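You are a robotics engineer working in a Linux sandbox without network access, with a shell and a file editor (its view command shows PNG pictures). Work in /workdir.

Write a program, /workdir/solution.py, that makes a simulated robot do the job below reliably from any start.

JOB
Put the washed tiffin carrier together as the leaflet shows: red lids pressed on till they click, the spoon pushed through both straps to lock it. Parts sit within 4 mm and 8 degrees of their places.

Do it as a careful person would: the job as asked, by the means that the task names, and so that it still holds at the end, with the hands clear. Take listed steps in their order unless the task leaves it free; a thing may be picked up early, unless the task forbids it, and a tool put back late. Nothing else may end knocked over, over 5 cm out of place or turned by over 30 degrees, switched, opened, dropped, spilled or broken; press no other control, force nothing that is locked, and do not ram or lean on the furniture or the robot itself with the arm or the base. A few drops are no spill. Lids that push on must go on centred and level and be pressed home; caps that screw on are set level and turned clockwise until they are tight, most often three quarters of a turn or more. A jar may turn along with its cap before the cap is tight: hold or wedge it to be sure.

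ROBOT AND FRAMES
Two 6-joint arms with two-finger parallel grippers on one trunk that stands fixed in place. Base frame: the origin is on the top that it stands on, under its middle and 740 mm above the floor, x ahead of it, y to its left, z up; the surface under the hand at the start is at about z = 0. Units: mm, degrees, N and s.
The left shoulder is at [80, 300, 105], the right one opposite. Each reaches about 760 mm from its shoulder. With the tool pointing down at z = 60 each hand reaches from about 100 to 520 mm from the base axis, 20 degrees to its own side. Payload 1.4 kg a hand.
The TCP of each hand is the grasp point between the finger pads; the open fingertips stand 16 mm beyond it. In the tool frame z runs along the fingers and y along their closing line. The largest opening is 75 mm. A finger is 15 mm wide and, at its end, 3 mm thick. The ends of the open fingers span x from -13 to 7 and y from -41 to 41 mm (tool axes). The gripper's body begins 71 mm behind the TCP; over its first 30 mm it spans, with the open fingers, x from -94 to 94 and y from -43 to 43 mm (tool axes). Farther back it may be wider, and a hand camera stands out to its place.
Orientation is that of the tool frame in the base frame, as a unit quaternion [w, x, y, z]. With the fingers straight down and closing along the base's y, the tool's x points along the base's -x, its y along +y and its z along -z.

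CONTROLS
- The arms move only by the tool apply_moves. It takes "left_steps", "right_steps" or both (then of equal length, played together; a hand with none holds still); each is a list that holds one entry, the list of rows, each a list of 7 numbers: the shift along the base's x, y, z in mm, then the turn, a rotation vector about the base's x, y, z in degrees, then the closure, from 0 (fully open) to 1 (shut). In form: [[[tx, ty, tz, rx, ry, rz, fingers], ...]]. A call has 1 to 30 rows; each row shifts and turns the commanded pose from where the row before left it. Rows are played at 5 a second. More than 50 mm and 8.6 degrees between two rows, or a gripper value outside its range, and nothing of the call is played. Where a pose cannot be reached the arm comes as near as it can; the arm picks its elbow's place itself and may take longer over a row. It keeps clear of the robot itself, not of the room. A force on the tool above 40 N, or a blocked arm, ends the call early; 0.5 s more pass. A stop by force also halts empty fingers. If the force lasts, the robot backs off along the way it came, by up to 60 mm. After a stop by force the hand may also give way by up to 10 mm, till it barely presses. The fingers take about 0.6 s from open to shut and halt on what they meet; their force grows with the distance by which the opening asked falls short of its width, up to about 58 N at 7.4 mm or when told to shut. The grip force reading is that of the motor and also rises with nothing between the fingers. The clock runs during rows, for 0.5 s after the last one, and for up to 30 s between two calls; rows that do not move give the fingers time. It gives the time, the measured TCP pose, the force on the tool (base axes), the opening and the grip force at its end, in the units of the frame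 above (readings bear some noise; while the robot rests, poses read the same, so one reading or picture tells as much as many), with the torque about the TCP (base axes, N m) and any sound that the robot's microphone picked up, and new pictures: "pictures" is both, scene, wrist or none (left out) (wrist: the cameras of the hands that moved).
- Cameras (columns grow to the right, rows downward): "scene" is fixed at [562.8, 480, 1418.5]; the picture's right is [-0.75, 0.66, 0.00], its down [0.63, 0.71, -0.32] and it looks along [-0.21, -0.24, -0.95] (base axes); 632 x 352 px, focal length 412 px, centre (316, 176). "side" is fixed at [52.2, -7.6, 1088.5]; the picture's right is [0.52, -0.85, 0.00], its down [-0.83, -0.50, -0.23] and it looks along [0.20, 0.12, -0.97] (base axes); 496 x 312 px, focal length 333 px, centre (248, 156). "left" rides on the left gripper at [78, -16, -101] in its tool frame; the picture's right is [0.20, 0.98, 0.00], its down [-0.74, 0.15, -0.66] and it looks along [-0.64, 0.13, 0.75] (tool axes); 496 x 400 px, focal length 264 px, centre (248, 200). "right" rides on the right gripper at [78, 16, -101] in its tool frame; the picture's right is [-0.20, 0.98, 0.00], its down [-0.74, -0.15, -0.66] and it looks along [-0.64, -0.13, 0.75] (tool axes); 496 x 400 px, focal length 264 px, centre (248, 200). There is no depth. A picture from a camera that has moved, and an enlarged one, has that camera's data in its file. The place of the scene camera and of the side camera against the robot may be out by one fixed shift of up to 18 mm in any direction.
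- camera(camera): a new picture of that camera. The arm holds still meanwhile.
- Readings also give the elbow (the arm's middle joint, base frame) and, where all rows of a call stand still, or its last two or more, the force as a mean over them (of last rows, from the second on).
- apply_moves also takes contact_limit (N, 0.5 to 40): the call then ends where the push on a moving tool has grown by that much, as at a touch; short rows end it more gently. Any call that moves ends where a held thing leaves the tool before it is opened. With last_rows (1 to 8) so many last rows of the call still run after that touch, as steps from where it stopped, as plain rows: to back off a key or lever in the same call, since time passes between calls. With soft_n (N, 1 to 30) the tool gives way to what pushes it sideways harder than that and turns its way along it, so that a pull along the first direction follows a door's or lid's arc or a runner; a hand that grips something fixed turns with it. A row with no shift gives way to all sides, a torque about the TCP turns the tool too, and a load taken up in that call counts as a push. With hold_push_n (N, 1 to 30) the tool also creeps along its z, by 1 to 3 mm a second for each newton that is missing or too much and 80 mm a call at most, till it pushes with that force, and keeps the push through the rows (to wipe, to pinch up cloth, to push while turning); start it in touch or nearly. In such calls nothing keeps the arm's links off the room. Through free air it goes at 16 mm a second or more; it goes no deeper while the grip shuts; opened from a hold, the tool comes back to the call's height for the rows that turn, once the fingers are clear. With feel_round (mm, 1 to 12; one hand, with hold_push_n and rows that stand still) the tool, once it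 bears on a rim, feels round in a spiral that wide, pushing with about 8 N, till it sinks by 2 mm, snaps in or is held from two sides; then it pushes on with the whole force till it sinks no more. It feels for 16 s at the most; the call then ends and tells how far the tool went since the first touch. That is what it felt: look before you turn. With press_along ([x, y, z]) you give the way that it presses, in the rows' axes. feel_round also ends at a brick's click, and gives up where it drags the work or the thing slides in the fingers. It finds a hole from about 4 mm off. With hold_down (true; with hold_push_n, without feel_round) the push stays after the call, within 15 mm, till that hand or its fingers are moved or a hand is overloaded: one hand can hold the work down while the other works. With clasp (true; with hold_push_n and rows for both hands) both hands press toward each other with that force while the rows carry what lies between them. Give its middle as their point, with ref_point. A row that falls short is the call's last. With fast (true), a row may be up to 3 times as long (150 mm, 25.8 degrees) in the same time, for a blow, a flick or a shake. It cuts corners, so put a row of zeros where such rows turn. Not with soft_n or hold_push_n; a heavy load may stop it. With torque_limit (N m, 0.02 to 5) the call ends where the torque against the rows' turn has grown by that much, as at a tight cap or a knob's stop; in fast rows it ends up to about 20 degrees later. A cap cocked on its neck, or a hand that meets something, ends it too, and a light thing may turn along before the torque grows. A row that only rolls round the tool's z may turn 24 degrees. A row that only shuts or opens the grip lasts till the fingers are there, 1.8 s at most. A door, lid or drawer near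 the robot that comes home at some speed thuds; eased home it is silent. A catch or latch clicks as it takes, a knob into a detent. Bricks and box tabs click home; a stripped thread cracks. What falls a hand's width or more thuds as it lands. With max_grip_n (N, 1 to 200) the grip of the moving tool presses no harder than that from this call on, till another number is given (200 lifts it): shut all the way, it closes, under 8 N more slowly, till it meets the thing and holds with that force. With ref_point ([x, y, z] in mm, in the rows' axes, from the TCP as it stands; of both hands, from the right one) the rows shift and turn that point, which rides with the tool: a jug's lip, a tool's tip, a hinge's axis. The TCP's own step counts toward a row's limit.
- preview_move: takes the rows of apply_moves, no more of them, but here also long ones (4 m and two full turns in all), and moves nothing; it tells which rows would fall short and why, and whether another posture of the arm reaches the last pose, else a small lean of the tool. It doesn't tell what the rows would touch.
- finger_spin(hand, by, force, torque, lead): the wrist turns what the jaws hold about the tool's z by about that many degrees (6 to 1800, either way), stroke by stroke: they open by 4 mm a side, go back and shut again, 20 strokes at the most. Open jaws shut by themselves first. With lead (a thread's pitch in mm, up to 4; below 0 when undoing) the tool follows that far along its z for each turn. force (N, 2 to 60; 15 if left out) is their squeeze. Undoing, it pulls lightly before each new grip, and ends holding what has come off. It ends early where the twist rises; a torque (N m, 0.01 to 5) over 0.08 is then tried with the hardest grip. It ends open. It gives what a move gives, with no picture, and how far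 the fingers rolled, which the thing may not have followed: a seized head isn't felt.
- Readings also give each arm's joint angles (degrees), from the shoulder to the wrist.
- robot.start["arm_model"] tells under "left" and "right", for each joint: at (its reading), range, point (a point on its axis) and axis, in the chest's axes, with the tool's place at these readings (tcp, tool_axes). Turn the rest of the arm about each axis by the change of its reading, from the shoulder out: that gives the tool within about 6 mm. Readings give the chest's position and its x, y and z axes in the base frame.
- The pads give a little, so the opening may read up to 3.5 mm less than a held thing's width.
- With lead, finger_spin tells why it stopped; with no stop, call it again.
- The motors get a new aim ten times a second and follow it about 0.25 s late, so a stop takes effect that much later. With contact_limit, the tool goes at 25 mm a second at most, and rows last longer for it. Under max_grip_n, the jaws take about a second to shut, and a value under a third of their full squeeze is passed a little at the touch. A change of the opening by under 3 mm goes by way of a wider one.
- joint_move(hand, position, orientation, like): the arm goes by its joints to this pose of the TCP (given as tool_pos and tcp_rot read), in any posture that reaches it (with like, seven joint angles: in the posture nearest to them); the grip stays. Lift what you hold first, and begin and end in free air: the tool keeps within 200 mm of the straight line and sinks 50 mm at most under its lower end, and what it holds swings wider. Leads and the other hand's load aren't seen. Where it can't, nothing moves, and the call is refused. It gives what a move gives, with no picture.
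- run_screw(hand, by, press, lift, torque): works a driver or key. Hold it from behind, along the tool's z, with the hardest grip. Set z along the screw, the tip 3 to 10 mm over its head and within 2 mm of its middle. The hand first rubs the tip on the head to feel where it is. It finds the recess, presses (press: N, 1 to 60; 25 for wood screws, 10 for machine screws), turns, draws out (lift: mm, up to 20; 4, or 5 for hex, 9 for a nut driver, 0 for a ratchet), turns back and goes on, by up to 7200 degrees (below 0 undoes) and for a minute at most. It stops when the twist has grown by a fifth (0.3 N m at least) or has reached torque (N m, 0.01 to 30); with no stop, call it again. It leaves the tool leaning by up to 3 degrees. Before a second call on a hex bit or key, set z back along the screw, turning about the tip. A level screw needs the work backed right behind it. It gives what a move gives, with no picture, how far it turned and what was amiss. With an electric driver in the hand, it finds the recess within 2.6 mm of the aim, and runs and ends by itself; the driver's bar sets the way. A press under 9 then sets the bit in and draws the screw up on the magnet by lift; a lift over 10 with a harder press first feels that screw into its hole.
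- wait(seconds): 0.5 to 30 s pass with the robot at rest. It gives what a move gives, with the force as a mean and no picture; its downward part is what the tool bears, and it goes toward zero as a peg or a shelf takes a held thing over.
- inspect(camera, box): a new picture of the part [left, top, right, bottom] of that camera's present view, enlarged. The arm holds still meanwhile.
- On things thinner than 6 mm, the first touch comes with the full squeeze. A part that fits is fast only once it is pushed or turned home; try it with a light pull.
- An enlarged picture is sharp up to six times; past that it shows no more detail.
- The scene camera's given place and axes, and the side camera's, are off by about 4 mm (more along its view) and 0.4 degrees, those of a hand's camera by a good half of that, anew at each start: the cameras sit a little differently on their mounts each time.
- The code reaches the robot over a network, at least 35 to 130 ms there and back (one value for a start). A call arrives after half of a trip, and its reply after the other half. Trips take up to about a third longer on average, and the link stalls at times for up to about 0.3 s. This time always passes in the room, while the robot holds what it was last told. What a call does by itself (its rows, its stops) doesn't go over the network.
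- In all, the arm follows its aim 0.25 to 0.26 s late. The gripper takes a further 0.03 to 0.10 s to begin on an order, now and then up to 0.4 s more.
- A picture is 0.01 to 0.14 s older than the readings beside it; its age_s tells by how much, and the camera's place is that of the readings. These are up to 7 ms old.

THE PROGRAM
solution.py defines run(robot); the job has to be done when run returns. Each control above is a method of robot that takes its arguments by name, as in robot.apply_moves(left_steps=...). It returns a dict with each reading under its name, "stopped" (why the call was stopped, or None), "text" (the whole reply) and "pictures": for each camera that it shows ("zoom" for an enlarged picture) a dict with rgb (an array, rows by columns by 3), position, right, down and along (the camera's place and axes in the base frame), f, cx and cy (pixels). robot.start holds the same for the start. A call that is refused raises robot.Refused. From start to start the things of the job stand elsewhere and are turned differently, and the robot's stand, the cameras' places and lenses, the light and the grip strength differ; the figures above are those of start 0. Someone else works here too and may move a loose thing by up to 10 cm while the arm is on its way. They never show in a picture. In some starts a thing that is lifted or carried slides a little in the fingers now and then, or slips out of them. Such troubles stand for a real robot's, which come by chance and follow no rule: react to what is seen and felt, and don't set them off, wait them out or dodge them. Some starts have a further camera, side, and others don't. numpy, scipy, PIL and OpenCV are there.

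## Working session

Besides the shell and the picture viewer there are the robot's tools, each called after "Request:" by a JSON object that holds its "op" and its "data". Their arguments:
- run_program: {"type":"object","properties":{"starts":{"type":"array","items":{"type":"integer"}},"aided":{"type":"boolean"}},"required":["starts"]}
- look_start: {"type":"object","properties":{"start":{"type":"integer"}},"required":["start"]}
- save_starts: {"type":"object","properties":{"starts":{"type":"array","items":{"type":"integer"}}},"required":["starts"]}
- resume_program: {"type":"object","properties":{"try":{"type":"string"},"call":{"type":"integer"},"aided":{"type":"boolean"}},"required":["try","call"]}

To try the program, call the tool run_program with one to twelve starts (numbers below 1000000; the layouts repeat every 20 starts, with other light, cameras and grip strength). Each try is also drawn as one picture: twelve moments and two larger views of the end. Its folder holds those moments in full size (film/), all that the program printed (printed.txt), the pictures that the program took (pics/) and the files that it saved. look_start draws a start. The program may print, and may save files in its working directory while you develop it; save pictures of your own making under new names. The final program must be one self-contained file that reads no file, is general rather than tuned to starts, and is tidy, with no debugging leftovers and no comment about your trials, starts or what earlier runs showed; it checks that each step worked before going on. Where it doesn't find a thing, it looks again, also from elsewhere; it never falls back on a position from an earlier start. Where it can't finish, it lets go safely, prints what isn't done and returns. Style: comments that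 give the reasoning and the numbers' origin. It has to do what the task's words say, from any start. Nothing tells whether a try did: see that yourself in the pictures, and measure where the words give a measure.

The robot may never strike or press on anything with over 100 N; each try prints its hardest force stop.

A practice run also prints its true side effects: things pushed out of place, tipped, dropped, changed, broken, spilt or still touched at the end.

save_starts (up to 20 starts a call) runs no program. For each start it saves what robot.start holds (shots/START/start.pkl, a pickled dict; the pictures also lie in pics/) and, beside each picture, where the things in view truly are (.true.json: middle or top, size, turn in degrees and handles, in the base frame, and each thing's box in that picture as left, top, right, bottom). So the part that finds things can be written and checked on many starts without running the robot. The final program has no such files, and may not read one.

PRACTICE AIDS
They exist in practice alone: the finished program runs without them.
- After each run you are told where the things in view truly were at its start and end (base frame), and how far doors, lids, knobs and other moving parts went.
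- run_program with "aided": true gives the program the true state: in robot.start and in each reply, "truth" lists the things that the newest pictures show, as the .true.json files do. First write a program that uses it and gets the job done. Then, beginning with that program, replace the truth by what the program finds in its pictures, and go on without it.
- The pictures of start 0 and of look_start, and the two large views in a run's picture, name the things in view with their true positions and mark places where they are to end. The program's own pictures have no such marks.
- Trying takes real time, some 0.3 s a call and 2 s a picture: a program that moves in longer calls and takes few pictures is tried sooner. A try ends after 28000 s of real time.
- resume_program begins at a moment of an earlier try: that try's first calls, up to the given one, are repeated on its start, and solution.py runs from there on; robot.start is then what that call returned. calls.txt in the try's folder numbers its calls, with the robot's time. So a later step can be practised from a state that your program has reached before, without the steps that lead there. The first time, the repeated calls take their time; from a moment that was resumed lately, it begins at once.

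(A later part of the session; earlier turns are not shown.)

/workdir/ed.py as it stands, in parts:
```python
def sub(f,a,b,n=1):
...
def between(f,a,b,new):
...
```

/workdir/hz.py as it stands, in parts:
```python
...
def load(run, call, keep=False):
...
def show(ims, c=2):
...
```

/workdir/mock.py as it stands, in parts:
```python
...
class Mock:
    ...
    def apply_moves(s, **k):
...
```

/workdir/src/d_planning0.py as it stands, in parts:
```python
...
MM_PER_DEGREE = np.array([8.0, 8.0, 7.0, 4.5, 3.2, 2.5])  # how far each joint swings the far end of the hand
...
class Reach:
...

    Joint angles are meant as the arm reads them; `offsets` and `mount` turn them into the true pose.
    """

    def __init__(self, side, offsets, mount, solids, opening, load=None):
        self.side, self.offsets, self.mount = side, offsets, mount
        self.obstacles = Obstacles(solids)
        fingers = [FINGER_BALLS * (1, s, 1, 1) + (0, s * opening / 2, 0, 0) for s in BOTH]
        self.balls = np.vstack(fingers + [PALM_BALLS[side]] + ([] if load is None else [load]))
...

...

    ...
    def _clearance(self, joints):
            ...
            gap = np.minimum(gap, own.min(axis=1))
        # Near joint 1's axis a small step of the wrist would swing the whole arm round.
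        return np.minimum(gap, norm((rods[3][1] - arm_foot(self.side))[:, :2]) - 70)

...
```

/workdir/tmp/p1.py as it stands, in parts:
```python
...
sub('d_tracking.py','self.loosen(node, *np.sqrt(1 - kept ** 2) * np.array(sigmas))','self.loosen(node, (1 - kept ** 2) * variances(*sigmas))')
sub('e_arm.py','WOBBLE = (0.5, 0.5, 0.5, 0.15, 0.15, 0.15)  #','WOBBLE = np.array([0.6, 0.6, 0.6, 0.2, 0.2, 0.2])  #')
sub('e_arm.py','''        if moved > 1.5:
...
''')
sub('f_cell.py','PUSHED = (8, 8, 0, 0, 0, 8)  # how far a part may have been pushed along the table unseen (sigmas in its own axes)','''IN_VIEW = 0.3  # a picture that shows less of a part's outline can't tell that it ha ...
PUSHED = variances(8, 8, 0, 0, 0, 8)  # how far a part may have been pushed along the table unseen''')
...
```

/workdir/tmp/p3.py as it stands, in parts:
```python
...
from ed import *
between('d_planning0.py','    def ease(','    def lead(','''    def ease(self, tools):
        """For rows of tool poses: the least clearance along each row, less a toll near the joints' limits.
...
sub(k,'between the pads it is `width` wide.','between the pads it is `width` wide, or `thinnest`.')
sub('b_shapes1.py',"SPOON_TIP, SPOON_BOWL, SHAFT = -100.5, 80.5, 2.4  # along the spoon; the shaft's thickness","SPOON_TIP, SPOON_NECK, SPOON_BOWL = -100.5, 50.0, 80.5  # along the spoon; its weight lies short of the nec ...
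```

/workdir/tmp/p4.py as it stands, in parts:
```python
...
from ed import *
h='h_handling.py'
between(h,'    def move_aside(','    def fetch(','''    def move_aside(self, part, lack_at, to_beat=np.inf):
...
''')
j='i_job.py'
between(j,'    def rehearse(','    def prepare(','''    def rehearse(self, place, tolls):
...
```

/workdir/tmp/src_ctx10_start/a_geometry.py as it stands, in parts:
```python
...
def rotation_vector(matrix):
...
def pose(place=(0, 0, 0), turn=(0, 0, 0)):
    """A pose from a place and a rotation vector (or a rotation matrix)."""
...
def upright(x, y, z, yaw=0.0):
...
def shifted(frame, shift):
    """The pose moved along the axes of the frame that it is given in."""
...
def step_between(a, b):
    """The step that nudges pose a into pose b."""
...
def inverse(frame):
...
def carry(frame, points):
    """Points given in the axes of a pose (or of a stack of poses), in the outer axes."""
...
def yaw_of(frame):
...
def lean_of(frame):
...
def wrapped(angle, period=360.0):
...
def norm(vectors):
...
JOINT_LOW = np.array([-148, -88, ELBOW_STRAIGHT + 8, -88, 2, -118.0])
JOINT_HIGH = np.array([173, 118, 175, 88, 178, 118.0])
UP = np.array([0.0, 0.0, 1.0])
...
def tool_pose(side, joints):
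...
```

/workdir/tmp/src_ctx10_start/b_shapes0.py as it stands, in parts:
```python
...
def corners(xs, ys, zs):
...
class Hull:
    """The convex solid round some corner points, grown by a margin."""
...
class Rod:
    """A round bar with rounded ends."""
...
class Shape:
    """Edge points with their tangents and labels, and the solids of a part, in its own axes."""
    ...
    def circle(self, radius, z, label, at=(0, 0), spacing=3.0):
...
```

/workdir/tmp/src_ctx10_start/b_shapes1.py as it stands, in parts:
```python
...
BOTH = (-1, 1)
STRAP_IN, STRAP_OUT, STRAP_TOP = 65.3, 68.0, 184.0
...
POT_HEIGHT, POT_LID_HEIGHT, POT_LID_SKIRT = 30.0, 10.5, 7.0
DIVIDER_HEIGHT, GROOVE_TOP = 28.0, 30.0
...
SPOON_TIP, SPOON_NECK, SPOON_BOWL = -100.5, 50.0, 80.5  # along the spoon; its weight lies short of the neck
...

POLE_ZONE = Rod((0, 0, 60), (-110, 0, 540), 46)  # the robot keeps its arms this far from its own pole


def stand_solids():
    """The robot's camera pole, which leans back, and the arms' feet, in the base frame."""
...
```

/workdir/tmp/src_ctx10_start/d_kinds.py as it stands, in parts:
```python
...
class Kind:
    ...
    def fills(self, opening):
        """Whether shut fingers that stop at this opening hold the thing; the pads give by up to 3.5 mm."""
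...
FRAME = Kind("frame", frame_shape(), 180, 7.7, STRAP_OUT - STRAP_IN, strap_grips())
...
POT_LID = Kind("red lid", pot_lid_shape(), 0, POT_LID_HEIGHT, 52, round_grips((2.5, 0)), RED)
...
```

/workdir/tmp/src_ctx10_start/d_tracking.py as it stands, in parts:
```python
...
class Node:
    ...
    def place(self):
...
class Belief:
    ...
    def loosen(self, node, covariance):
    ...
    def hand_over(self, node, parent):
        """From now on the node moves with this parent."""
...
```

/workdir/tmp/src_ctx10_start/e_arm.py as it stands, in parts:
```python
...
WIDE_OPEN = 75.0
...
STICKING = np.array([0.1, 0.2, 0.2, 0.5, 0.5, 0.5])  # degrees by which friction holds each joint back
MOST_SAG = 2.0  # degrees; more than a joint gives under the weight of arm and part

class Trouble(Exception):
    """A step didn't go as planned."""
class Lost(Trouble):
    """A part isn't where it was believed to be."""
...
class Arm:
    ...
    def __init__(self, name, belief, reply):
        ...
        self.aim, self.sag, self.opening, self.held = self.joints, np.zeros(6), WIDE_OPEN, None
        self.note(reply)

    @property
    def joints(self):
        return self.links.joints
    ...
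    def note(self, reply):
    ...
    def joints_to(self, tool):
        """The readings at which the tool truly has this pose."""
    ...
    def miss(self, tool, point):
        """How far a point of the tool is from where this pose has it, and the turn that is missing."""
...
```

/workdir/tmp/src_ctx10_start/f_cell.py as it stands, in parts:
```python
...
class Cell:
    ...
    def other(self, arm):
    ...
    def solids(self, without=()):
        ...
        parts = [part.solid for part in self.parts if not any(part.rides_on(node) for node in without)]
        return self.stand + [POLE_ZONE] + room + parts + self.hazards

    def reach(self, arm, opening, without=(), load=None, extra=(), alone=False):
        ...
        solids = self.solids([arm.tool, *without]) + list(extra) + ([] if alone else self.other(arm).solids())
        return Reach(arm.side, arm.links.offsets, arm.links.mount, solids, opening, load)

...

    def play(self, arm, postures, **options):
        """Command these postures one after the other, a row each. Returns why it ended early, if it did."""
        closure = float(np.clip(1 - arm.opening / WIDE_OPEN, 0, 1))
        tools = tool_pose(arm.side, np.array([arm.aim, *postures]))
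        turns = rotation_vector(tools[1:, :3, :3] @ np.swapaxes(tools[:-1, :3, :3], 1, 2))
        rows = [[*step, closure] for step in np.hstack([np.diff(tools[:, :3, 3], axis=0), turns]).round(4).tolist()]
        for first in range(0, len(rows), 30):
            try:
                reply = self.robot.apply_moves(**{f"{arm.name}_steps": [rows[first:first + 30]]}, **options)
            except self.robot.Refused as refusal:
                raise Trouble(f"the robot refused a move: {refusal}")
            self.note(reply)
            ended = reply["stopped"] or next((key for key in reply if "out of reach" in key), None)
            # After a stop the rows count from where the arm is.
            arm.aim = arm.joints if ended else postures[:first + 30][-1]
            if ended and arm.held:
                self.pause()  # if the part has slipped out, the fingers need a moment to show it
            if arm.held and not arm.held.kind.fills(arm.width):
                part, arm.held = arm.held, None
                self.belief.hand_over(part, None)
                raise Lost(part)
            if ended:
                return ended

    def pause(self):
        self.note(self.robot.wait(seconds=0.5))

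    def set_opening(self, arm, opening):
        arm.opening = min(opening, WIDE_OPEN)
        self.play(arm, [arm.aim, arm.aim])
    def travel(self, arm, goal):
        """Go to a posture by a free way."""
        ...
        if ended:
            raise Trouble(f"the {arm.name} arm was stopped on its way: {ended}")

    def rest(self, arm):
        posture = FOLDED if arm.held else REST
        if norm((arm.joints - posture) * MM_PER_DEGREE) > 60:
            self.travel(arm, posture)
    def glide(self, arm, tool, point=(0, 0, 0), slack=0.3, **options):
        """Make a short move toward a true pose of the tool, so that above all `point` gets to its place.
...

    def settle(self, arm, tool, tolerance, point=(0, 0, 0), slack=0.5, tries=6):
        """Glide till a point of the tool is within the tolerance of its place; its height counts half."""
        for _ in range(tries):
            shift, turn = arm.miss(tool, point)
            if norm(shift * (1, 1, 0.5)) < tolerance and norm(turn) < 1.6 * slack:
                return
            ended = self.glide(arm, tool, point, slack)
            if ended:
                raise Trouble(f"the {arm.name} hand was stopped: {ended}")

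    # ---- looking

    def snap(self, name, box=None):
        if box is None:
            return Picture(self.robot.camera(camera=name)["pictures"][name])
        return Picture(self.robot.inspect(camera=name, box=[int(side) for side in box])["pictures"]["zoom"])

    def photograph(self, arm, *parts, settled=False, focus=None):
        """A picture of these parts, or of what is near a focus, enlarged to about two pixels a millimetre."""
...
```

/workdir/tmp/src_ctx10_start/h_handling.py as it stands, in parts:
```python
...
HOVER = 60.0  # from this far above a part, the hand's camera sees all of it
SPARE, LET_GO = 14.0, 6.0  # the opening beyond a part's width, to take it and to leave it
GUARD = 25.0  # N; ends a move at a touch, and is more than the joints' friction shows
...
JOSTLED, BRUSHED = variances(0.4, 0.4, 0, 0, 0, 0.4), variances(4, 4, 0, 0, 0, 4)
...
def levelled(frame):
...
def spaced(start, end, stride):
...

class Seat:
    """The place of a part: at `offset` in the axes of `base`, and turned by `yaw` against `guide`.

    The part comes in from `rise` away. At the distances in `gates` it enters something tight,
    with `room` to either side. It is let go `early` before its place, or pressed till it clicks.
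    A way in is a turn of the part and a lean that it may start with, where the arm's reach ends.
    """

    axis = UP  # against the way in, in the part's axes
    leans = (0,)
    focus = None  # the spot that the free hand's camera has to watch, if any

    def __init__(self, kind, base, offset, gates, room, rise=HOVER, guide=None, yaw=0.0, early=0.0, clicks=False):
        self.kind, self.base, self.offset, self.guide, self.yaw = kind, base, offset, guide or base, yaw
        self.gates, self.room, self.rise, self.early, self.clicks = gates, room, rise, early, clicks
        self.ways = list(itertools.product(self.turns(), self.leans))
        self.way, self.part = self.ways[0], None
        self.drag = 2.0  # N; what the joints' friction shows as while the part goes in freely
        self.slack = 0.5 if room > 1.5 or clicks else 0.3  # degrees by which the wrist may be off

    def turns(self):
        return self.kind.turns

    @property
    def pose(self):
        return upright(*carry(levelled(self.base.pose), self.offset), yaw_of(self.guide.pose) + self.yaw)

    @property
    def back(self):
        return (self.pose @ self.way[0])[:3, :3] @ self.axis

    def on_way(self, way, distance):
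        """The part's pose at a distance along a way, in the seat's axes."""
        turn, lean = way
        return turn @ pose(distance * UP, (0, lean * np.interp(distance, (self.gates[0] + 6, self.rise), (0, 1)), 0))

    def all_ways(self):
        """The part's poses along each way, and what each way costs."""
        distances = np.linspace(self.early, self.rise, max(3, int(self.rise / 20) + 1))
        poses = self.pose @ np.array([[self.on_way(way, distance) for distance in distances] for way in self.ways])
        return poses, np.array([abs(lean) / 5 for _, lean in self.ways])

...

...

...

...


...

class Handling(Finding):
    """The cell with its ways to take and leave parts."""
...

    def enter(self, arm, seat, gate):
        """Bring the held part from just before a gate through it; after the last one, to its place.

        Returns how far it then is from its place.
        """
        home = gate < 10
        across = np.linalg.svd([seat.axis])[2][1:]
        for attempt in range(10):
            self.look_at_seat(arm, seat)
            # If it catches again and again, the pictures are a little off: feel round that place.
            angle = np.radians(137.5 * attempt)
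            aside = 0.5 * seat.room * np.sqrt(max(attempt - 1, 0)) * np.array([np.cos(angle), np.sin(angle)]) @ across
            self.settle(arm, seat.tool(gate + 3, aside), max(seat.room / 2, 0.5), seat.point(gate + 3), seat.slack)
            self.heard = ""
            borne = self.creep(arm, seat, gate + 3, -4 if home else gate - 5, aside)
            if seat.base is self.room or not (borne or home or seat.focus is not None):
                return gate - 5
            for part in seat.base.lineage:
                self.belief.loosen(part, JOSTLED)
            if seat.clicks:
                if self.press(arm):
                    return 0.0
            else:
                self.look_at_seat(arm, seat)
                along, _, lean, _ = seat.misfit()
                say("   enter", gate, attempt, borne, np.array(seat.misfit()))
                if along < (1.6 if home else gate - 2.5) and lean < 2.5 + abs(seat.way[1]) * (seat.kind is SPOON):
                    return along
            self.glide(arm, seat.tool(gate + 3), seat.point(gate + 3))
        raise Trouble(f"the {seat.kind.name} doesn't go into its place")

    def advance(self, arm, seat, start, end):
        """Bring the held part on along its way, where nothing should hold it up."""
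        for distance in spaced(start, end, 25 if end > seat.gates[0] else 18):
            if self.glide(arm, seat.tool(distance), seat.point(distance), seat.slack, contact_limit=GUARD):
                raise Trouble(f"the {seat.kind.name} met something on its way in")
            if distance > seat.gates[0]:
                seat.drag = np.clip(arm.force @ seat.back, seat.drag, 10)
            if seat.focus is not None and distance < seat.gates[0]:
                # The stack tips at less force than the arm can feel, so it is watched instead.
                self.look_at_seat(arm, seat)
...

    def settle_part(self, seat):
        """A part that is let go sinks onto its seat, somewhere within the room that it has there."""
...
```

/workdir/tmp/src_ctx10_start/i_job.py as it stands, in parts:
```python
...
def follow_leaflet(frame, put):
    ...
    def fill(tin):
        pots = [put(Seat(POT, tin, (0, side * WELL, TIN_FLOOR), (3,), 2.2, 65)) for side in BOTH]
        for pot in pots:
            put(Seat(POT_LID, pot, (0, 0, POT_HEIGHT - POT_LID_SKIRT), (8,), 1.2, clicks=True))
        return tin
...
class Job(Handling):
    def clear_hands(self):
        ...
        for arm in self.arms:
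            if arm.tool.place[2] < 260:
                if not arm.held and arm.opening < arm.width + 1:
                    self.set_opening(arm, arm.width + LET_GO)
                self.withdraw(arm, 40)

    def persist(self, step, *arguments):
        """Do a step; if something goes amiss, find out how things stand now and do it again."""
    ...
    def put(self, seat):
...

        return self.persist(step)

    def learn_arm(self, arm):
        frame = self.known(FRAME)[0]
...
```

```bash
cd /workdir && python3 - <<'E'
from ed import *
# 1. keep-out zones
between('b_shapes1.py', 'POLE_ZONE = ', 'def stand_solids', '''# The robot refuses moves that come within these zones round its own pole and the arms' feet.
KEEP_OUT = [Rod((0, 0, 60), (-110, 0, 540), 46)] + [
    Hull(np.vstack([Shape().circle(55, 110, "", (60, 300 * side), 20).points, corners((14, 106), (190 * side, 410 * side), (0, 40))]))
    for side in BOTH]


''')
sub('f_cell.py', 'self.stand + [POLE_ZONE] + room', 'self.stand + KEEP_OUT + room')
# 2. shun list
sub('d_planning0.py', '''    Joint angles are meant as the arm reads them; `offsets` and `mount` turn them into the true pose.
    """

    def __init__(self, side, offsets, mount, solids, opening, load=None):
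        self.side, self.offsets, self.mount = side, offsets, mount
''', '''    Joint angles are meant as the arm reads them; `offsets` and `mount` turn them into the true pose.
    `shunned` are postures in which the arm has met something that the solids don't show.
    """

    def __init__(self, side, offsets, mount, solids, opening, load=None, shunned=()):
        self.side, self.offsets, self.mount, self.shunned = side, offsets, mount, shunned
''')
sub('d_planning0.py', '''        # Near joint 1's axis a small step''', '''        for posture in self.shunned:
            gap = np.minimum(gap, norm((joints - posture) * MM_PER_DEGREE) / 2.5 - 2)
        # Near joint 1's axis a small step''')
sub('e_arm.py', '''        self.note(reply)

    @property
    def joints(self):''', '''        self.shunned = []
        self.note(reply)

    @property
    def joints(self):''')
sub('f_cell.py', '''arm.links.mount, solids, opening, load)''', '''arm.links.mount, solids, opening, load, arm.shunned)''')
E
python3 - <<'E'
import pickle
s=pickle.load(open('/workdir/shots/0/start.pkl','rb'))
for j in s['arm_model']['left']['joints'] if isinstance(s['arm_model']['left'],dict) and 'joints' in s['arm_model']['left'] else s['arm_model']['left'].items(): print(j)
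E
cat ed.py; grep -h reply runs/025*/log.txt | grep -v heard | sed -E 's/^\[[0-9]+ [0-9]+s\]//' | cut -c1-260 | sort | uniq -c | sort -rn | head -20
```

```text
('at', [0.28, 24.89, 0.0, 72.72, 82.56, 89.62, 0.73])
('range', [[-148.0, 173.0], [-88.0, 118.0], [0.0, 0.0], [2.0, 175.0], [-88.0, 88.0], [2.0, 178.0], [-118.0, 118.0]])
('point', [[60.0, 300.0, -40.9], [80.0, 299.9, 0.0], [80.0, 299.9, 0.0], [191.1, 299.3, 239.5], [441.9, 298.1, 266.5], [481.2, 298.0, 192.4], [441.6, 297.9, 157.2]])
('axis', [[0.0, 0.0, -1.0], [0.0048, 1.0, 0.0], [0.0, 0.0, 0.0], [0.0048, 1.0, 0.0], [0.0048, 1.0, 0.0], [1.0, -0.0048, -0.0032], [0.0032, 0.0067, 1.0]])
('slides', [False, False, False, False, False, False, False])
('tcp', [397.1, 296.7, 26.3])
('tool_axes', [[-1.0, -0.0079, 0.0033], [-0.0079, 0.9999, -0.0066], [-0.0032, -0.0067, -1.0]])
def sub(f,a,b,n=1):
    f='/workdir/src/'+f; s=open(f).read(); assert s.count(a)>=1,(f,a); open(f,'w').write(s.replace(a,b) if n==0 else s.replace(a,b,n))
def between(f,a,b,new):
    f='/workdir/src/'+f; s=open(f).read(); i=s.index(a); j=s.index(b,i+1) if b else len(s); open(f,'w').write(s[:i]+new+s[j:])
     63    reply {'hardest press of base, trunk or arm so far': '42 N'}
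      8    reply {'hardest press of base, trunk or arm so far': '70 N'}
      6    reply {'right hand out of reach, approached as far as the arm can': "row 1 (row 1: the arm would meet the robot's body; short by 4.0 mm and 0.0 degrees)"}
      4    reply {'right hand out of reach, approached as far as the arm can': 'row 1 (row 1: the arm would meet the other arm; short by 8.0 mm and 1.0 degrees)'}
      4    reply {'right hand out of reach, approached as far as the arm can': "row 2 (row 2: the arm would meet the robot's body; short by 6.0 mm and 0.0 degrees)"}
      4    reply {'right hand out of reach, approached as far as the arm can': "row 1 (row 1: the arm would meet the robot's body; short by 3.0 mm and 0.0 degrees)"}
      3    reply {'the right forearm leant on something, up to 5 N': ''}
      3    reply {'right hand out of reach, approached as far as the arm can': 'row 1 (row 1: the arm would meet the other arm; short by 7.0 mm and 1.0 degrees)'}
      2    reply {'the right forearm leant on something, up to 6 N': ''}
      2    reply {'the right forearm leant on something, up to 4 N': ''}
      2    reply {'the right forearm leant on something, up to 26 N': ''}
      2    reply {'the right forearm leant on something, up to 17 N': ''}
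      2    reply {'right hand out of reach, approached as far as the arm can': "row 2 (row 2: the arm would meet the robot's body; short by 7.0 mm and 0.0 degrees)"}
      1    reply {'the right forearm leant on something, up to 9 N': '', 'hardest press of base, trunk or arm so far': '70 N'}
      1    reply {'the right forearm leant on something, up to 8 N': '', 'hardest press of base, trunk or arm so far': '70 N'}
      1    reply {'the right forearm leant on something, up to 7 N': ''}
      1    reply {'the right forearm leant on something, up to 6 N': '', 'hardest press of base, trunk or arm so far': '42 N'}
      1    reply {'the right forearm leant on something, up to 5 N': '', 'hardest press of base, trunk or arm so far': '70 N'}
      1    reply {'the right forearm leant on something, up to 47 N': '', 'hardest press of base, trunk or arm so far': '70 N'}
      1    reply {'the right forearm leant on something, up to 29 N': ''}
```

```bash
cd /workdir && python3 - <<'E'
from ed import *
between('f_cell.py', '    def play(self', '    def pause(self)', '''    def play(self, arm, postures, **options):
        """Command these postures one after the other, a row each. Returns what went amiss, if anything did."""
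        closure = float(np.clip(1 - arm.opening / WIDE_OPEN, 0, 1))
        # What a row asks beyond a joint's limit is dropped without a word, and the rows after it would be off.
        postures = np.clip(postures, JOINT_LOW + (0.3, 0.3, -4, 0.3, 0.3, 0.3), JOINT_HIGH - 0.3)
        tools = tool_pose(arm.side, np.array([arm.aim, *postures]))
        turns = rotation_vector(tools[1:, :3, :3] @ np.swapaxes(tools[:-1, :3, :3], 1, 2))
        rows = [[*step, closure] for step in np.hstack([np.diff(tools[:, :3, 3], axis=0), turns]).round(4).tolist()]
        for first in range(0, len(rows), 30):
            try:
                reply = self.robot.apply_moves(**{f"{arm.name}_steps": [rows[first:first + 30]]}, **options)
            except self.robot.Refused as refusal:
                raise Trouble(f"the robot refused a move: {refusal}")
            self.note(reply)
            stopped = reply["stopped"] or next((key for key in reply if "out of reach" in key), None)
            amiss = stopped or next((key for key in reply if "leant on" in key), None)
            # After a stop the rows count from where the arm is.
            arm.aim = arm.joints if stopped else postures[:first + 30][-1]
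            if stopped and arm.held:
                self.pause()  # if the part has slipped out, the fingers need a moment to show it
            if arm.held and not arm.held.kind.fills(arm.width):
                part, arm.held = arm.held, None
                self.belief.hand_over(part, None)
                raise Lost(part)
            if amiss:
                arm.shunned.append(arm.joints)
                return amiss

''')
sub('f_cell.py', '''            raise Trouble(f"the {arm.name} arm was stopped on its way: {ended}")
''', '''            raise Trouble(f"the {arm.name} arm was stopped on its way: {ended}")
        if not arm.held:
            # The rows are steps, so errors in the reckoning of the aim would add up unless they are cut off here.
            arm.aim = arm.joints + np.clip(arm.aim - arm.joints, -MOST_LAG, MOST_LAG)
''')
sub('e_arm.py', '''MOST_SAG = 2.0''', '''MOST_LAG = np.array([0.6, 0.8, 0.9, 1.4, 0.8, 0.8])  # degrees; an empty arm comes to rest this near its aim
MOST_SAG = 2.0''')
between('f_cell.py', '    def settle(self', '    # ---- looking', '''    def settle(self, arm, tool, tolerance, point=(0, 0, 0), slack=0.5, tries=6):
        """Glide till a point of the tool is within the tolerance of its place; its height counts half."""
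        misses = []
        while True:
            shift, turn = arm.miss(tool, point)
            misses.append(norm(shift * (1, 1, 0.5)))
            if len(misses) > tries or (misses[-1] < tolerance and norm(turn) < 1.6 * slack):
                break
            ended = self.glide(arm, tool, point, slack)
            if ended:
                raise Trouble(f"the {arm.name} hand was stopped: {ended}")
        if min(misses) > tolerance + 2:
            raise Trouble(f"the {arm.name} hand doesn't get to where it is sent")

''')
sub('i_job.py', '''            if arm.tool.place[2] < 260:
                if not arm.held and arm.opening < arm.width + 1:
                    self.set_opening(arm, arm.width + LET_GO)
                self.withdraw(arm, 40)
''', '''            if arm.tool.place[2] < 260:
                with contextlib.suppress(Trouble):  # if it can't rise, the next move plans its own way out
                    if not arm.held and arm.opening < arm.width + 1:
                        self.set_opening(arm, arm.width + LET_GO)
                    self.withdraw(arm, 40)
''')
sub('i_job.py', '''        return self.persist(step)

    def learn_arm''', '''        part = self.persist(step)
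        for arm in self.arms:
            arm.shunned.clear()
        return part

    def learn_arm''')
E
W=150 ./lg.sh 025_start30 | grep -n -E "PUT long" ; W=150 ./lg.sh 025_start32 | grep -n -E "PUT long"; W=150 ./lg.sh 025_start30 | grep -E "PICK|PLACE|enter|TROUBLE|after|move|watch" | tail -60
```

```text
379:372 PUT long divider cpu 40 MB 248
435:432 PUT long divider cpu 46 MB 255
208 enter 3 0 True [0.16 1.03 0.41 0.]
214 after True [0.01 0.8 0.09 0.]
214 PICK left red lid
234 PLACE left red lid
261 PICK left red lid
276 PLACE left red lid
311 PICK left deep tin
328 PLACE left deep tin
366 enter 6 0 True [0.31 1.17 0.24 0.26]
372 after True [0.1 0.42 0.47 0.44]
372 move long divider right 0.0 [170. 120. 0.] 0.0 0
372 PICK right long divider
391 PLACE right long divider
413 after True [-0. 0.92 0.08 0.04]
413 PICK left long divider
432 PLACE left long divider
439 watch 21 0.53
460 enter 26.0 0 False [22.34 0.49 3.86 0.42]
479 enter 26.0 1 True [25.5 1.19 0.97 0.03]
495 enter 26.0 2 False [22.19 1.02 3.9 0.09]
510 enter 26.0 3 True [25.37 0.64 0.75 0.23]
529 enter 26.0 4 True [25.46 0.68 0.45 0.13]
542 enter 26.0 5 True [25.66 0.15 0.56 0.03]
557 enter 26.0 6 True [25.54 0.57 0.61 0.19]
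574 enter 26.0 7 True [25.77 0.54 0.63 0.08]
590 enter 26.0 8 False [23.15 0.95 3.17 0.38]
605 enter 26.0 9 True [27.83 2.05 1.04 0.07]
609 TROUBLE the long divider doesn't go into its place
613 PLACE left long divider
616 TROUBLE the long divider sits badly in the hand
616 PLACE left long divider
638 after True [-0.01 0.78 0.05 0.42]
638 PICK left long divider
654 PLACE left long divider
662 watch 21 0.57
686 enter 26.0 0 True [25.39 0.62 0.64 0.21]
704 enter 26.0 1 True [25.43 0.95 0.5 0.22]
722 enter 26.0 2 True [25.44 1.26 0.5 0.16]
736 enter 26.0 3 True [21.57 0.48 0.64 0.17]
748 after True [0.02 0.44 0.19 0.06]
748 move short divider right 0.0 [150. 100. 0.] 0.0 0
748 PICK right short divider
767 PLACE right short divider
791 after True [2.7 5.48 4.33 0.12]
791 PICK left short divider
796 TROUBLE the short divider isn't where it was
813 PICK left short divider
823 TROUBLE the short divider isn't where it was
857 PICK left short divider
862 TROUBLE the short divider isn't where it was
869 PICK left short divider
873 TROUBLE the short divider isn't where it was
908 PICK left short divider
919 TROUBLE the short divider isn't where it was
947 PICK left short divider
951 TROUBLE the short divider isn't where it was
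985 PICK left short divider
989 TROUBLE the short divider isn't where it was
1020 PICK left short divider
1024 TROUBLE the short divider isn't where it was
```

```bash
cd /workdir && python3 - <<'E'
from ed import *
between('h_handling.py', 'class Seat:', 'class Handling', '''class Seat:
    """The place of a part: at `offset` in the axes of `base`, and turned by `yaw` against `guide`.

    The part comes in from `rise` away. At the distances in `gates` it enters something tight,
    with `room` to either side; up to the first of them it keeps `swerve` aside. It is let go
    `early` before its place, or pressed till it clicks. A way in is a turn of the part and a
    lean that it may start with, where the arm's reach ends.
    """

    axis = UP  # against the way in, in the part's axes
    leans = (0,)
    tips = np.zeros((1, 3))  # the points of the part that have to pass a gate
    focus = None  # the spot that the free hand's camera has to watch, if any
    attempts = 10  # at each gate

    def __init__(self, kind, base, offset, gates, room, rise=HOVER, guide=None, yaw=0.0, early=0.0, swerve=0.0):
        self.kind, self.base, self.offset, self.guide, self.yaw = kind, base, offset, guide or base, yaw
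        self.gates, self.room, self.rise, self.early, self.swerve = gates, room, rise, early, swerve
        self.clicks = kind is POT_LID
        self.ways = list(itertools.product(self.turns(), self.leans))
        self.choice, self.ease = 0, 0.0  # the chosen way
        self.part, self.hold, self.rated_hold = None, None, None  # the part, and its pose in the tool's axes
        self.drag = 2.0  # N; what the joints' friction shows as while the part goes in freely
        self.slack = 0.5 if room > 1.5 or self.clicks else 0.3  # degrees by which the wrist may be off

    def turns(self):
        return self.kind.turns

    @property
    def way(self):
        return self.ways[self.choice]

    @property
    def pose(self):
        return upright(*carry(levelled(self.base.pose), self.offset), yaw_of(self.guide.pose) + self.yaw)

    @property
    def back(self):
        return (self.pose @ self.way[0])[:3, :3] @ self.axis

    def on_way(self, way, distance):
        """The part's pose at a distance along a way, in the seat's axes."""
        turn, lean = way
        before = distance - self.gates[0]
        lean *= np.interp(before, (6, self.rise - self.gates[0]), (0, 1))
        return shifted(turn @ pose(turn=(0, lean, 0)), (0, self.swerve * (before > 4), distance))

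    def all_ways(self):
        """The part's poses along each way, and what each way costs."""
        distances = np.linspace(self.early, self.rise, max(3, int(self.rise / 20) + 1))
        poses = self.pose @ np.array([[self.on_way(way, distance) for distance in distances] for way in self.ways])
        return poses, np.array([abs(lean) / 5 for _, lean in self.ways])

    def tool(self, distance, aside=np.eye(4)):
        """The tool's pose that has the held part this far from its place."""
        return self.pose @ self.on_way(self.way, distance) @ aside @ inverse(self.hold)

    def point(self, distance):
        """The point of the held part that matters most there, in the tool's axes."""
        return self.hold[:3, 3]

    def next_trial(self, gate, failures):
        """If a part catches again and again, the pictures are a little off: it feels round in a spiral."""
        angle = np.radians(137.5 * failures)
        across = np.linalg.svd([self.axis])[2][1:]
        return pose(0.65 * self.room * np.sqrt(failures - 1) * np.array([np.cos(angle), np.sin(angle)]) @ across)

    def off(self):
        """The part's pose in the axes that it has in its place."""
        home = inverse(levelled(self.base.pose)) @ self.pose @ self.on_way(self.way, 0)
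        return inverse(self.base.pose @ home) @ self.part.pose

    def misfit(self):
        """How far the part is from its place: along the way in, aside of it, in lean and in turn."""
        off = self.off()
        turn = abs(wrapped(yaw_of(off), self.kind.period)) if self.kind.period else 0.0
        return (carry(off, self.tips) @ self.axis).max(), norm(np.cross(off[:3, 3], self.axis)), lean_of(off), turn

    def is_filled(self):
        """Within the job's 4 mm and 8 degrees, less what the pictures may be off by."""
        along, aside, lean, turn = self.misfit()
        return abs(along) < 2.5 and aside < max(3.3, self.room) and lean < 4 and turn < 6


class Grooves(Seat):
    """A divider's place. Once it is well into its grooves it is let go, and slides home by itself."""

    leans, attempts = (0, -10, 10), 16
    FEEL = np.array([0, 0, 1, -1, 0, 1, -1, 2, -2, 1, -1, 2, -2, 0, 3, -3, 0])
    catches = 0  # how often each end has stayed on top

    @property
    def tips(self):
        return self.kind.shape.bounds * (1, 0, 0)

    @property
    def focus(self):
        return self.pose[:3, 3] + DIVIDER_HEIGHT * UP

    def next_trial(self, gate, failures):
        """Each end feels for its own groove; one that got in keeps its place."""
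        if gate < self.gates[0]:  # the grooves guide it by now, but the two notches have to meet
            return pose((0.5 * self.FEEL[failures], 0, 0))
        heights = carry(self.off(), self.tips)[:, 2]
        self.catches = self.catches * (failures > 1) + (heights > heights.max() - 2)
        rear, front = self.room * self.FEEL[self.catches]
        return upright(0.5 * (failures % 3 - 1), (rear + front) / 2, 0, np.degrees((front - rear) / np.ptp(self.tips)))


class Windows(Seat):
    """The spoon's place. It comes in level from either side, and may start a little rolled."""

    axis, leans = np.array([1.0, 0, 0]), (0, -7, 7)
    HOME = 12.3  # as in the leaflet: the tip stands out by 20 mm, and the bowl stops just short of the strap

    @property
    def focus(self):
        return carry(self.pose @ self.way[0], (35, 0, 0))

    def turns(self):
        return FRAME.turns

    def on_way(self, way, distance):
        turn, roll = way
        return turn @ pose((self.HOME + distance, 0, 0), (roll * distance / self.rise, 0, 0))

    def point(self, distance):
        """The tip; once that is through the first window, midway between the two."""
        return carry(self.hold, (SPOON_TIP + max(self.gates[0] - distance, 0) / 2, 0, 0))

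    def next_trial(self, gate, failures):
        """The tip feels round, while the shaft stays put where it will pass the first window."""
        tip, span = super().next_trial(gate, failures)[:3, 3], STRAP_IN + STRAP_OUT
        pivot = pose((SPOON_TIP + span, 0, 0))
        return pivot @ pose(turn=np.degrees(np.cross(tip, self.axis) / span)) @ inverse(pivot)


''')
between('h_handling.py', '    def enter(self', '    def settle_part', '''    def enter(self, arm, seat, gate):
        """Bring the held part from just before a gate through it; after the last one, to its place.

        Returns how far it then is from its place.
        """
        home, watched, aside = gate < 10, seat.focus is not None, np.eye(4)
        for attempt in range(seat.attempts):
            self.look_at_seat(arm, seat)
            self.settle(arm, seat.tool(gate + 3, aside), max(seat.room / 2, 0.5), seat.point(gate + 3), seat.slack)
            self.heard = ""
            borne = self.creep(arm, seat, gate + 3, -4 if home else gate - 4.5, aside)
            if seat.base is self.room or not (borne or home or watched):
                return gate - 4.5
            for part in seat.base.lineage:
                self.belief.loosen(part, JOSTLED)
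            if seat.clicks:
                if self.press(arm):
                    return 0.0
            else:
                self.look_at_seat(arm, seat)
                along, _, lean, _ = seat.misfit()
                say("   enter", gate, attempt, borne, np.array(seat.misfit()), step_between(np.eye(4), seat.off()))
                if along < (1.6 if home else gate - 2) and (watched or lean < 2.5):
                    return along
            aside = seat.next_trial(gate, attempt + 1)
            self.glide(arm, seat.tool(gate + 3), seat.point(gate + 3))
        raise Trouble(f"the {seat.kind.name} doesn't go into its place")

    def advance(self, arm, seat, start, end):
        """Bring the held part on along its way, where nothing should hold it up."""
        for distance in spaced(start, end, 25 if end > seat.gates[0] else 18):
            if self.glide(arm, seat.tool(distance), seat.point(distance), seat.slack, contact_limit=GUARD):
                raise Trouble(f"the {seat.kind.name} met something on its way in")
            if distance > seat.gates[0]:
                seat.drag = np.clip(arm.force @ seat.back, seat.drag, 10)
            if seat.focus is not None and distance < seat.gates[0]:
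                # The stack tips at less force than the arm can feel, so it is watched instead.
                self.look_at_seat(arm, seat)
                if seat.misfit()[0] > distance + 5:
                    raise Trouble(f"the {seat.kind.name} sticks on its way in")

    def bring_in(self, arm, seat):
        """Take the held part through all gates. If that fails, back out by the same way."""
        distance = seat.rise
        try:
            self.look_at_seat(arm, seat)
            self.settle(arm, seat.tool(distance), 2.0, seat.point(distance))
            for gate in seat.gates:
                self.advance(arm, seat, distance, gate + (5 if seat.swerve else 3))
                distance = self.enter(arm, seat, gate)
            if seat.gates[-1] >= 10:
                self.advance(arm, seat, distance, seat.early)
                self.settle(arm, seat.tool(seat.early), 1.2, seat.point(seat.early), tries=3)
        except Trouble:
            for distance in spaced(min(seat.misfit()[0], seat.rise), seat.rise, 18) if arm.held else ():
                self.glide(arm, seat.tool(distance), seat.point(distance))
            raise

    def let_go(self, arm, seat):
        """Leave the held part where it is."""
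        part, arm.sag = arm.held, np.zeros(6)
        self.play(arm, [arm.joints])  # it neither presses nor carries now, or the hand would jump as it opens
        arm.held = None
        self.belief.hand_over(part, None if seat.base is self.room else seat.base)
        if part.kind.flat and seat.base is self.room:
            # On its edge, a divider rights itself from a lean of up to 6 degrees. The fingers keep it
            # within that till it stands still, and then go far enough not to brush it.
            self.set_opening(arm, part.kind.width + 2.5)
            self.pause()
            self.set_opening(arm, 30)
        else:
            self.set_opening(arm, max(arm.width, part.kind.width) + LET_GO)
        self.settle_part(seat)

    def place(self, arm, seat):
        """Bring the held part to its place, leave it there and check it."""
        part = seat.part = arm.held
        if not self.look_at_held(self.photograph(arm, part), arm, part) and self.shows(arm, part):
            raise Trouble(f"the {part.kind.name} isn't seen in the hand")
        self.rest(self.other(arm))
        self.choose_way(arm, seat)
        if seat.base is not self.room:
            self.look_over(arm, seat.base, arm.joints_to(seat.tool(seat.rise)))
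            self.choose_way(arm, seat)
        self.travel(arm, arm.joints_to(seat.tool(seat.rise)))
        self.watcher = None
        if seat.focus is not None:
            self.post_watcher(arm, seat)
        self.bring_in(arm, seat)
        self.let_go(arm, seat)
        self.rest(self.other(arm))
        self.withdraw(arm, HOVER)
        if not seat.clicks:
            self.check_seat(arm, seat)

    def choose_way(self, arm, seat):
        eases = self.rate_seat(arm, seat, inverse(seat.part.local)[None])[:, 0]
        if not np.isfinite(eases.max()):
            raise Trouble(f"the {seat.kind.name} sits badly in the hand")
        seat.choice, seat.ease = np.argmax(eases), eases.max()
        seat.hold = seat.rated_hold = seat.part.local
        say("   way", int(np.argmax(eases)), seat.way[1], eases.max())

    def follow_hold(self, arm, seat):
        """The hand makes up for a part that has slid in it, as long as it then stays clear of things."""
        hold = seat.part.local
        if norm(step_between(inverse(seat.rated_hold), inverse(hold)).reshape(2, 3)).max() > 3:
            say("   slid", step_between(inverse(seat.rated_hold), inverse(hold)))
            if self.rate_seat(arm, seat, inverse(hold)[None])[seat.choice, 0] < min(seat.ease, 2) - 2:
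                raise Trouble(f"the {seat.kind.name} has slid too far in the hand")
            seat.rated_hold = hold
        seat.hold = hold

''')
sub('i_job.py', "put(Seat(POT_LID, pot, (0, 0, POT_HEIGHT - POT_LID_SKIRT), (8,), 1.2, clicks=True))",
 "# A lid would pass the tin's rim with only 2 mm to spare, so it comes down nearer to the middle.\n            put(Seat(POT_LID, pot, (0, 0, POT_HEIGHT - POT_LID_SKIRT), (8,), 1.2, guide=tin, swerve=-2.5 * side))")
sub('i_job.py', "for pot in pots:", "for side, pot in zip(BOTH, pots):")
E
W=170 ./lg.sh 025_start25 1166 | grep -E "see.*spoon|enter|PICK|PLACE|watch|way|after|truth|TROUBLE" | head -80
```

```text
1166 after True [-0.03 0.43 0.12 0.23]
1166 truth carrying handle [290.0, 140.0, 191.0] -89.0 1 [162.0, 219.0] belief [289.96 138.73 163.06] 91.4
1166 PICK right spoon
1170 see 1170 spoon: OK 0.94/3/199 [-2.4 -0.3 2.4 0. -0.1 -0.3] sd [1.7 3. 5.]
1176 see 1176 spoon: OK 0.88/3/197 [0.1 -1.1 0. 0. -0. 0.2] sd [1. 0.7 0.9]
1181 PLACE right spoon
1183 see 1183 spoon: OK 0.88/0/189 [0.6 0. 0.1 0.1 0.1 0.1] sd [1.6 3.6 2.6]
1183 way 0 0 10.47
1186 way 0 0 10.45
1187 watch 5 1.18
1190 see 1190 spoon: OK 0.84/4/190 0.89/2/189 [-0.3 -0.3 -0. 0. -0.1 -0.1] sd [1.1 0.2 0.4]
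1191 see 1191 spoon: OK 0.82/3/102 0.83/33/115 [-0.6 0.4 -0.6 -0.5 -0.1 0.] sd [1.1 0.9 0.5]
1196 see 1196 spoon: OK 0.79/2/190 0.87/2/182 [-0.1 -0.2 -0. 0.3 -0. 0.] sd [0.7 0.1 0.2]
1197 see 1197 spoon: OK 0.80/2/118 0.99/20/110 [-0.2 0.1 -0.5 -0.3 0.1 -0.] sd [0.8 0.7 0.4]
1209 see 1209 spoon: OK 0.77/3/184 0.83/1/180 [-0. -0.1 0.2 0.2 -0.1 -0.1] sd [0.6 0.1 0.2]
1210 see 1210 spoon: OK 0.63/9/119 0.98/33/115 [0.3 0.5 0.7 -0.4 -0.3 0.2] sd [0.8 0.7 0.4]
1210 enter 156.2 0 False [155.34 2.53 1.61 0.49]
1213 see 1213 spoon: OK 0.78/2/186 0.79/1/188 [-0.1 -0. 0.1 0.2 -0. -0.1] sd [0.5 0.1 0.2]
1214 see 1214 spoon: OK 0.70/4/116 0.94/11/119 [-0.9 9.1 -1.3 -6.6 0. -6.6] sd [0.7 0.6 0.3]
1226 see 1226 spoon: OK 0.78/11/189 0.79/7/194 [-1.8 -9.3 -0.2 1.4 -0.1 6.7] sd [4. 3.4 0.3]
1227 see 1227 spoon: OK 0.72/10/130 0.84/4/119 [0.3 0.5 0.7 0.6 0.1 0.1] sd [1.2 0.5 0.3]
1227 enter 156.2 1 False [150.04 9.96 2.19 6.14]
1230 see 1230 spoon: OK 0.78/1/170 0.82/3/159 [-0.1 -0.1 -0.2 -0. 0. 0.1] sd [0.9 0.2 0.2]
1231 see 1231 spoon: OK 0.75/1/135 0.99/15/101 [-1.8 12.1 -2.7 -7.3 -1. -7.7] sd [0.9 0.6 0.3]
1234 see 1234 spoon: NO 0.45/4/144 0.65/19/134 [-16.4 3.9 -12. 4.4 -6.5 -1.1] sd [4.1 3.6 0.3]
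1235 see 1235 spoon: OK 0.87/21/113 0.92/13/120 [4. -3.6 0. 3.6 0.1 2.3] sd [4.1 3.6 0.3]
1238 TROUBLE the spoon sticks on its way in
1243 PLACE right spoon
1245 see 1245 spoon: OK 0.54/8/190 0.93/10/190 [-3.8 -8.1 1.3 6.3 2.3 6.1] sd [3.9 0.7 0.3]
1246 way 0 0 12.0
1249 way 0 0 12.0
1250 watch 5 1.19
1253 see 1253 spoon: OK 0.83/4/190 0.85/1/191 [-1.7 -0.1 -0.8 -0.2 -0.2 -0.1] sd [2.1 0.2 0.7]
1254 see 1254 spoon: OK 0.75/5/121 0.78/26/133 [2.2 0.4 1.2 -0.4 -0.2 0.1] sd [1.5 1. 0.6]
1258 see 1258 spoon: OK 0.83/5/190 0.87/1/190 [-0.8 -0.2 -0.2 0.1 0. 0.1] sd [1. 0.1 0.3]
1259 see 1259 spoon: OK 0.79/5/112 0.95/18/105 [0.5 0.5 0.4 -0.6 -0.2 0.1] sd [1. 0.8 0.4]
1266 see 1266 spoon: OK 0.84/6/190 0.88/0/189 [-0.1 -0.2 -0.3 0.1 -0.1 0.1] sd [0.8 0.1 0.2]
1267 see 1267 spoon: OK 0.78/4/121 0.98/17/103 [-0.6 0.6 0.1 -0.3 -0.2 0.1] sd [0.9 0.7 0.4]
1267 enter 156.2 0 False [149.14 1.27 0.27 0.3]
1270 see 1270 spoon: OK 0.77/2/172 0.83/5/166 [-0.1 -0.2 -0.2 0.1 -0. 0.1] sd [0.6 0.1 0.2]
1271 see 1271 spoon: OK 0.72/3/131 0.91/13/116 [-0.2 0.2 0.1 -0.1 -0.2 0.1] sd [0.7 0.5 0.2]
1274 see 1274 spoon: OK 0.76/2/161 0.81/1/163 [-0.1 -0.1 -0.2 0.1 0. 0.] sd [0.5 0.1 0.2]
1275 see 1275 spoon: OK 0.71/3/158 0.91/29/131 [0.1 0.2 0.2 -0. -0.1 0.1] sd [0.6 0.4 0.2]
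1278 see 1278 spoon: OK 0.74/1/143 0.79/1/127 [-0.1 -0.1 -0.1 0.1 -0. 0.] sd [0.5 0.1 0.1]
1279 see 1279 spoon: OK 0.68/3/171 0.97/31/139 [0.3 -0. 0.3 -0.1 -0.2 -0.] sd [0.6 0.3 0.2]
1282 see 1282 spoon: OK 0.74/1/134 0.77/3/106 [0. -0. -0.2 0.1 -0. 0.] sd [0.4 0.1 0.1]
1283 see 1283 spoon: OK 0.62/4/175 0.96/30/121 [0.5 -0. 0.3 -0. -0.1 0.] sd [0.5 0.3 0.2]
1286 see 1286 spoon: NO 0.62/1/144 0.68/1/129 [0.7 -0.1 -0.8 1.9 -0.9 0.4] sd [0.4 0.1 0.1]
1287 see 1287 spoon: OK 0.63/2/176 0.95/33/99 [0.1 0. 0.2 0. -0.1 0.] sd [0.4 0.3 0.2]
1290 see 1290 spoon: NO 0.60/0/145 0.56/14/67 [-0. 0. -0.1 -0. -0. -0.] sd [0.3 0.1 0.1]
1291 see 1291 spoon: OK 0.63/2/178 0.93/32/97 [0.1 0. 0. -0. -0.1 0.] sd [0.4 0.2 0.2]
1294 see 1294 spoon: NO 0.59/1/148 0.65/7/133 [6. 8.3 4.4 -2.3 2.5 -5.4] sd [0.3 0.1 0.1]
1295 see 1295 spoon: OK 0.66/4/175 0.92/30/124 [0.1 -0. -0.2 0. -0.2 0.] sd [0.4 0.2 0.2]
1297 see 1297 spoon: NO 0.62/4/147 0.67/1/82 [1.5 0.2 -1.6 1.9 -1.6 0.1] sd [0.3 0.1 0.1]
1298 see 1298 spoon: OK 0.64/4/174 0.92/22/126 [8. 10.4 -3.1 -8.9 -2. -7.9] sd [0.3 0.2 0.1]
1310 see 1310 spoon: OK 0.58/6/124 0.73/4/128 [-1.1 3. 5.2 2.8 2.5 -1.6] sd [1.2 3.5 0.2]
1311 see 1311 spoon: OK 0.30/3/159 0.80/18/120 [2.8 -7.8 -5.4 9.7 -2.8 6.4] sd [1.8 0.3 0.6]
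1311 enter 22.90 0 False [22.07 1.24 13.66 2.48]
1314 see 1314 spoon: OK 0.63/6/125 0.68/7/122 [-1.7 -3.6 1.9 -0.8 0.5 1.4] sd [1. 2.8 1.3]
1315 see 1315 spoon: OK 0.78/1/163 0.90/23/167 [-0.1 0.1 -0.2 -0.3 -0.1 -0.] sd [0.7 0.4 0.3]
1327 see 1327 spoon: NO 0.47/1/136 0.56/1/49 [-0.5 0.9 -6.6 -1. -3.7 -0.6] sd [0.6 0.2 0.2]
1328 see 1328 spoon: OK 0.75/1/169 0.86/21/69 [-0.3 0. -0.2 -0.1 -0.1 -0.] sd [0.7 0.4 0.2]
1328 enter 22.90 1 False [18.43 1.5 0.43 1.38]
1331 see 1331 spoon: NO 0.56/3/144 0.59/0/135 [-0.5 0.3 0.3 0.5 0.3 -0.4] sd [0.4 0.2 0.1]
1332 see 1332 spoon: OK 0.72/3/162 0.83/13/73 [-0.2 -0. -0.4 0.1 -0.1 -0.] sd [0.5 0.3 0.2]
1335 see 1335 spoon: NO 0.53/2/136 0.53/5/98 [-0. -0. 0.1 0.1 0. 0.2] sd [0.4 0.2 0.1]
1336 see 1336 spoon: OK 0.70/2/169 0.84/10/133 [0.1 -0.1 -0.3 0.1 0. -0.] sd [0.5 0.3 0.2]
1343 see 1343 spoon: OK 0.75/4/113 0.76/1/106 [1.1 -0.4 0.2 0. 0.5 -0.7] sd [1.1 1.1 0.8]
1343 after True [0.66 0.18 0.35 0.66]
1343 truth locking spoon [285.0, 133.0, 167.0] -91.0 0 [164.0, 170.0] belief [284.46 133.49 170.06] -90.6
```

```bash
cd /workdir && cat vs.py; cat tmp/crop.py; S=2 C=2 python3 vs.py 025_start25 1258 1259 1282 1283
```

```text
# vs.py run n1 n2 ... : draw the logged fits (green matched, red unmatched; blue = guess when no fit) -> tmp/a.png
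import sys,glob,pickle,cv2,numpy as np,os
from mont import mont
d=glob.glob(f'/workdir/runs/{sys.argv[1]}*')[0]; f=open(d+'/sees.pkl','rb'); R=[]
while True:
    try: R.append(pickle.load(f))
    except EOFError: break
files=[p for p in sorted(glob.glob(d+'/pics/*.png'),key=lambda p:int(os.path.basename(p).split('_')[0])) if not os.path.basename(p).startswith('000')]
s=float(os.environ.get('S',1.5)); ims=[]
for n in map(int,sys.argv[2:]):
    rs=[r for r in R if r['n']==n]
    if not rs: continue
    im=cv2.resize(cv2.imread(files[rs[0]['pic']-1]),None,fx=s,fy=s,interpolation=cv2.INTER_CUBIC)
    for r in rs if not os.environ.get('RAW') else ():
        if r['pixels'] is not None:
            for p,m in zip(r['pixels'],r['matched']): cv2.circle(im,tuple((((p+.5)*s-.5)*16).round().astype(int).tolist()),9,(0,255,0) if m>.5 else (0,0,255),-1,cv2.LINE_AA,4)
        if not r['ok']:
            for p in r['guessed']: cv2.circle(im,tuple((((p+.5)*s-.5)*16).round().astype(int).tolist()),9,(255,128,0),-1,cv2.LINE_AA,4)
    cv2.putText(im,str(n),(3,14),0,.5,(0,255,255)); ims.append(im)
if os.path.exists('/workdir/tmp/a.png'): os.remove('/workdir/tmp/a.png')
mont('/workdir/tmp/a.png',ims,min(int(os.environ.get('C',2)),len(ims)))
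# crop.py RUN scale n:x0,y0,x1,y1 ... -> tmp/a.png (raw crops; env FIT=1 draws fit, GUESS=1 draws guess)
import sys,glob,pickle,cv2,numpy as np,os
from mont import mont
d=glob.glob(f'/workdir/runs/{sys.argv[1]}*')[0]; f=open(d+'/sees.pkl','rb'); R=[]
while True:
    try: R.append(pickle.load(f))
    except EOFError: break
files=[p for p in sorted(glob.glob(d+'/pics/*.png'),key=lambda p:int(os.path.basename(p).split('_')[0])) if not os.path.basename(p).startswith('000')]
s=float(sys.argv[2]); ims=[]
for a in sys.argv[3:]:
    n,b=a.split(':'); x0,y0,x1,y1=map(int,b.split(',')); rs=[r for r in R if r['n']==int(n)]
    im=cv2.resize(cv2.imread(files[rs[0]['pic']-1])[y0:y1,x0:x1],None,fx=s,fy=s,interpolation=cv2.INTER_CUBIC)
    g=float(os.environ.get('G',1)); im=(255*(im/255.)**g).astype(np.uint8)
    for r in rs:
        for key,env,col in (('pixels','FIT',(0,255,0)),('guessed','GUESS',(255,128,0))):
            if os.environ.get(env) and r[key] is not None:
                for p in r[key]: cv2.circle(im,tuple((((p+.5-(x0,y0))*s-.5)*16).round().astype(int).tolist()),14,col,-1,cv2.LINE_AA,4)
    cv2.putText(im,n,(3,14),0,.5,(0,255,255)); ims.append(im)
if os.path.exists('/workdir/tmp/a.png'): os.remove('/workdir/tmp/a.png')
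mont('/workdir/tmp/a.png',ims,min(int(os.environ.get('C',2)),len(ims)))
```

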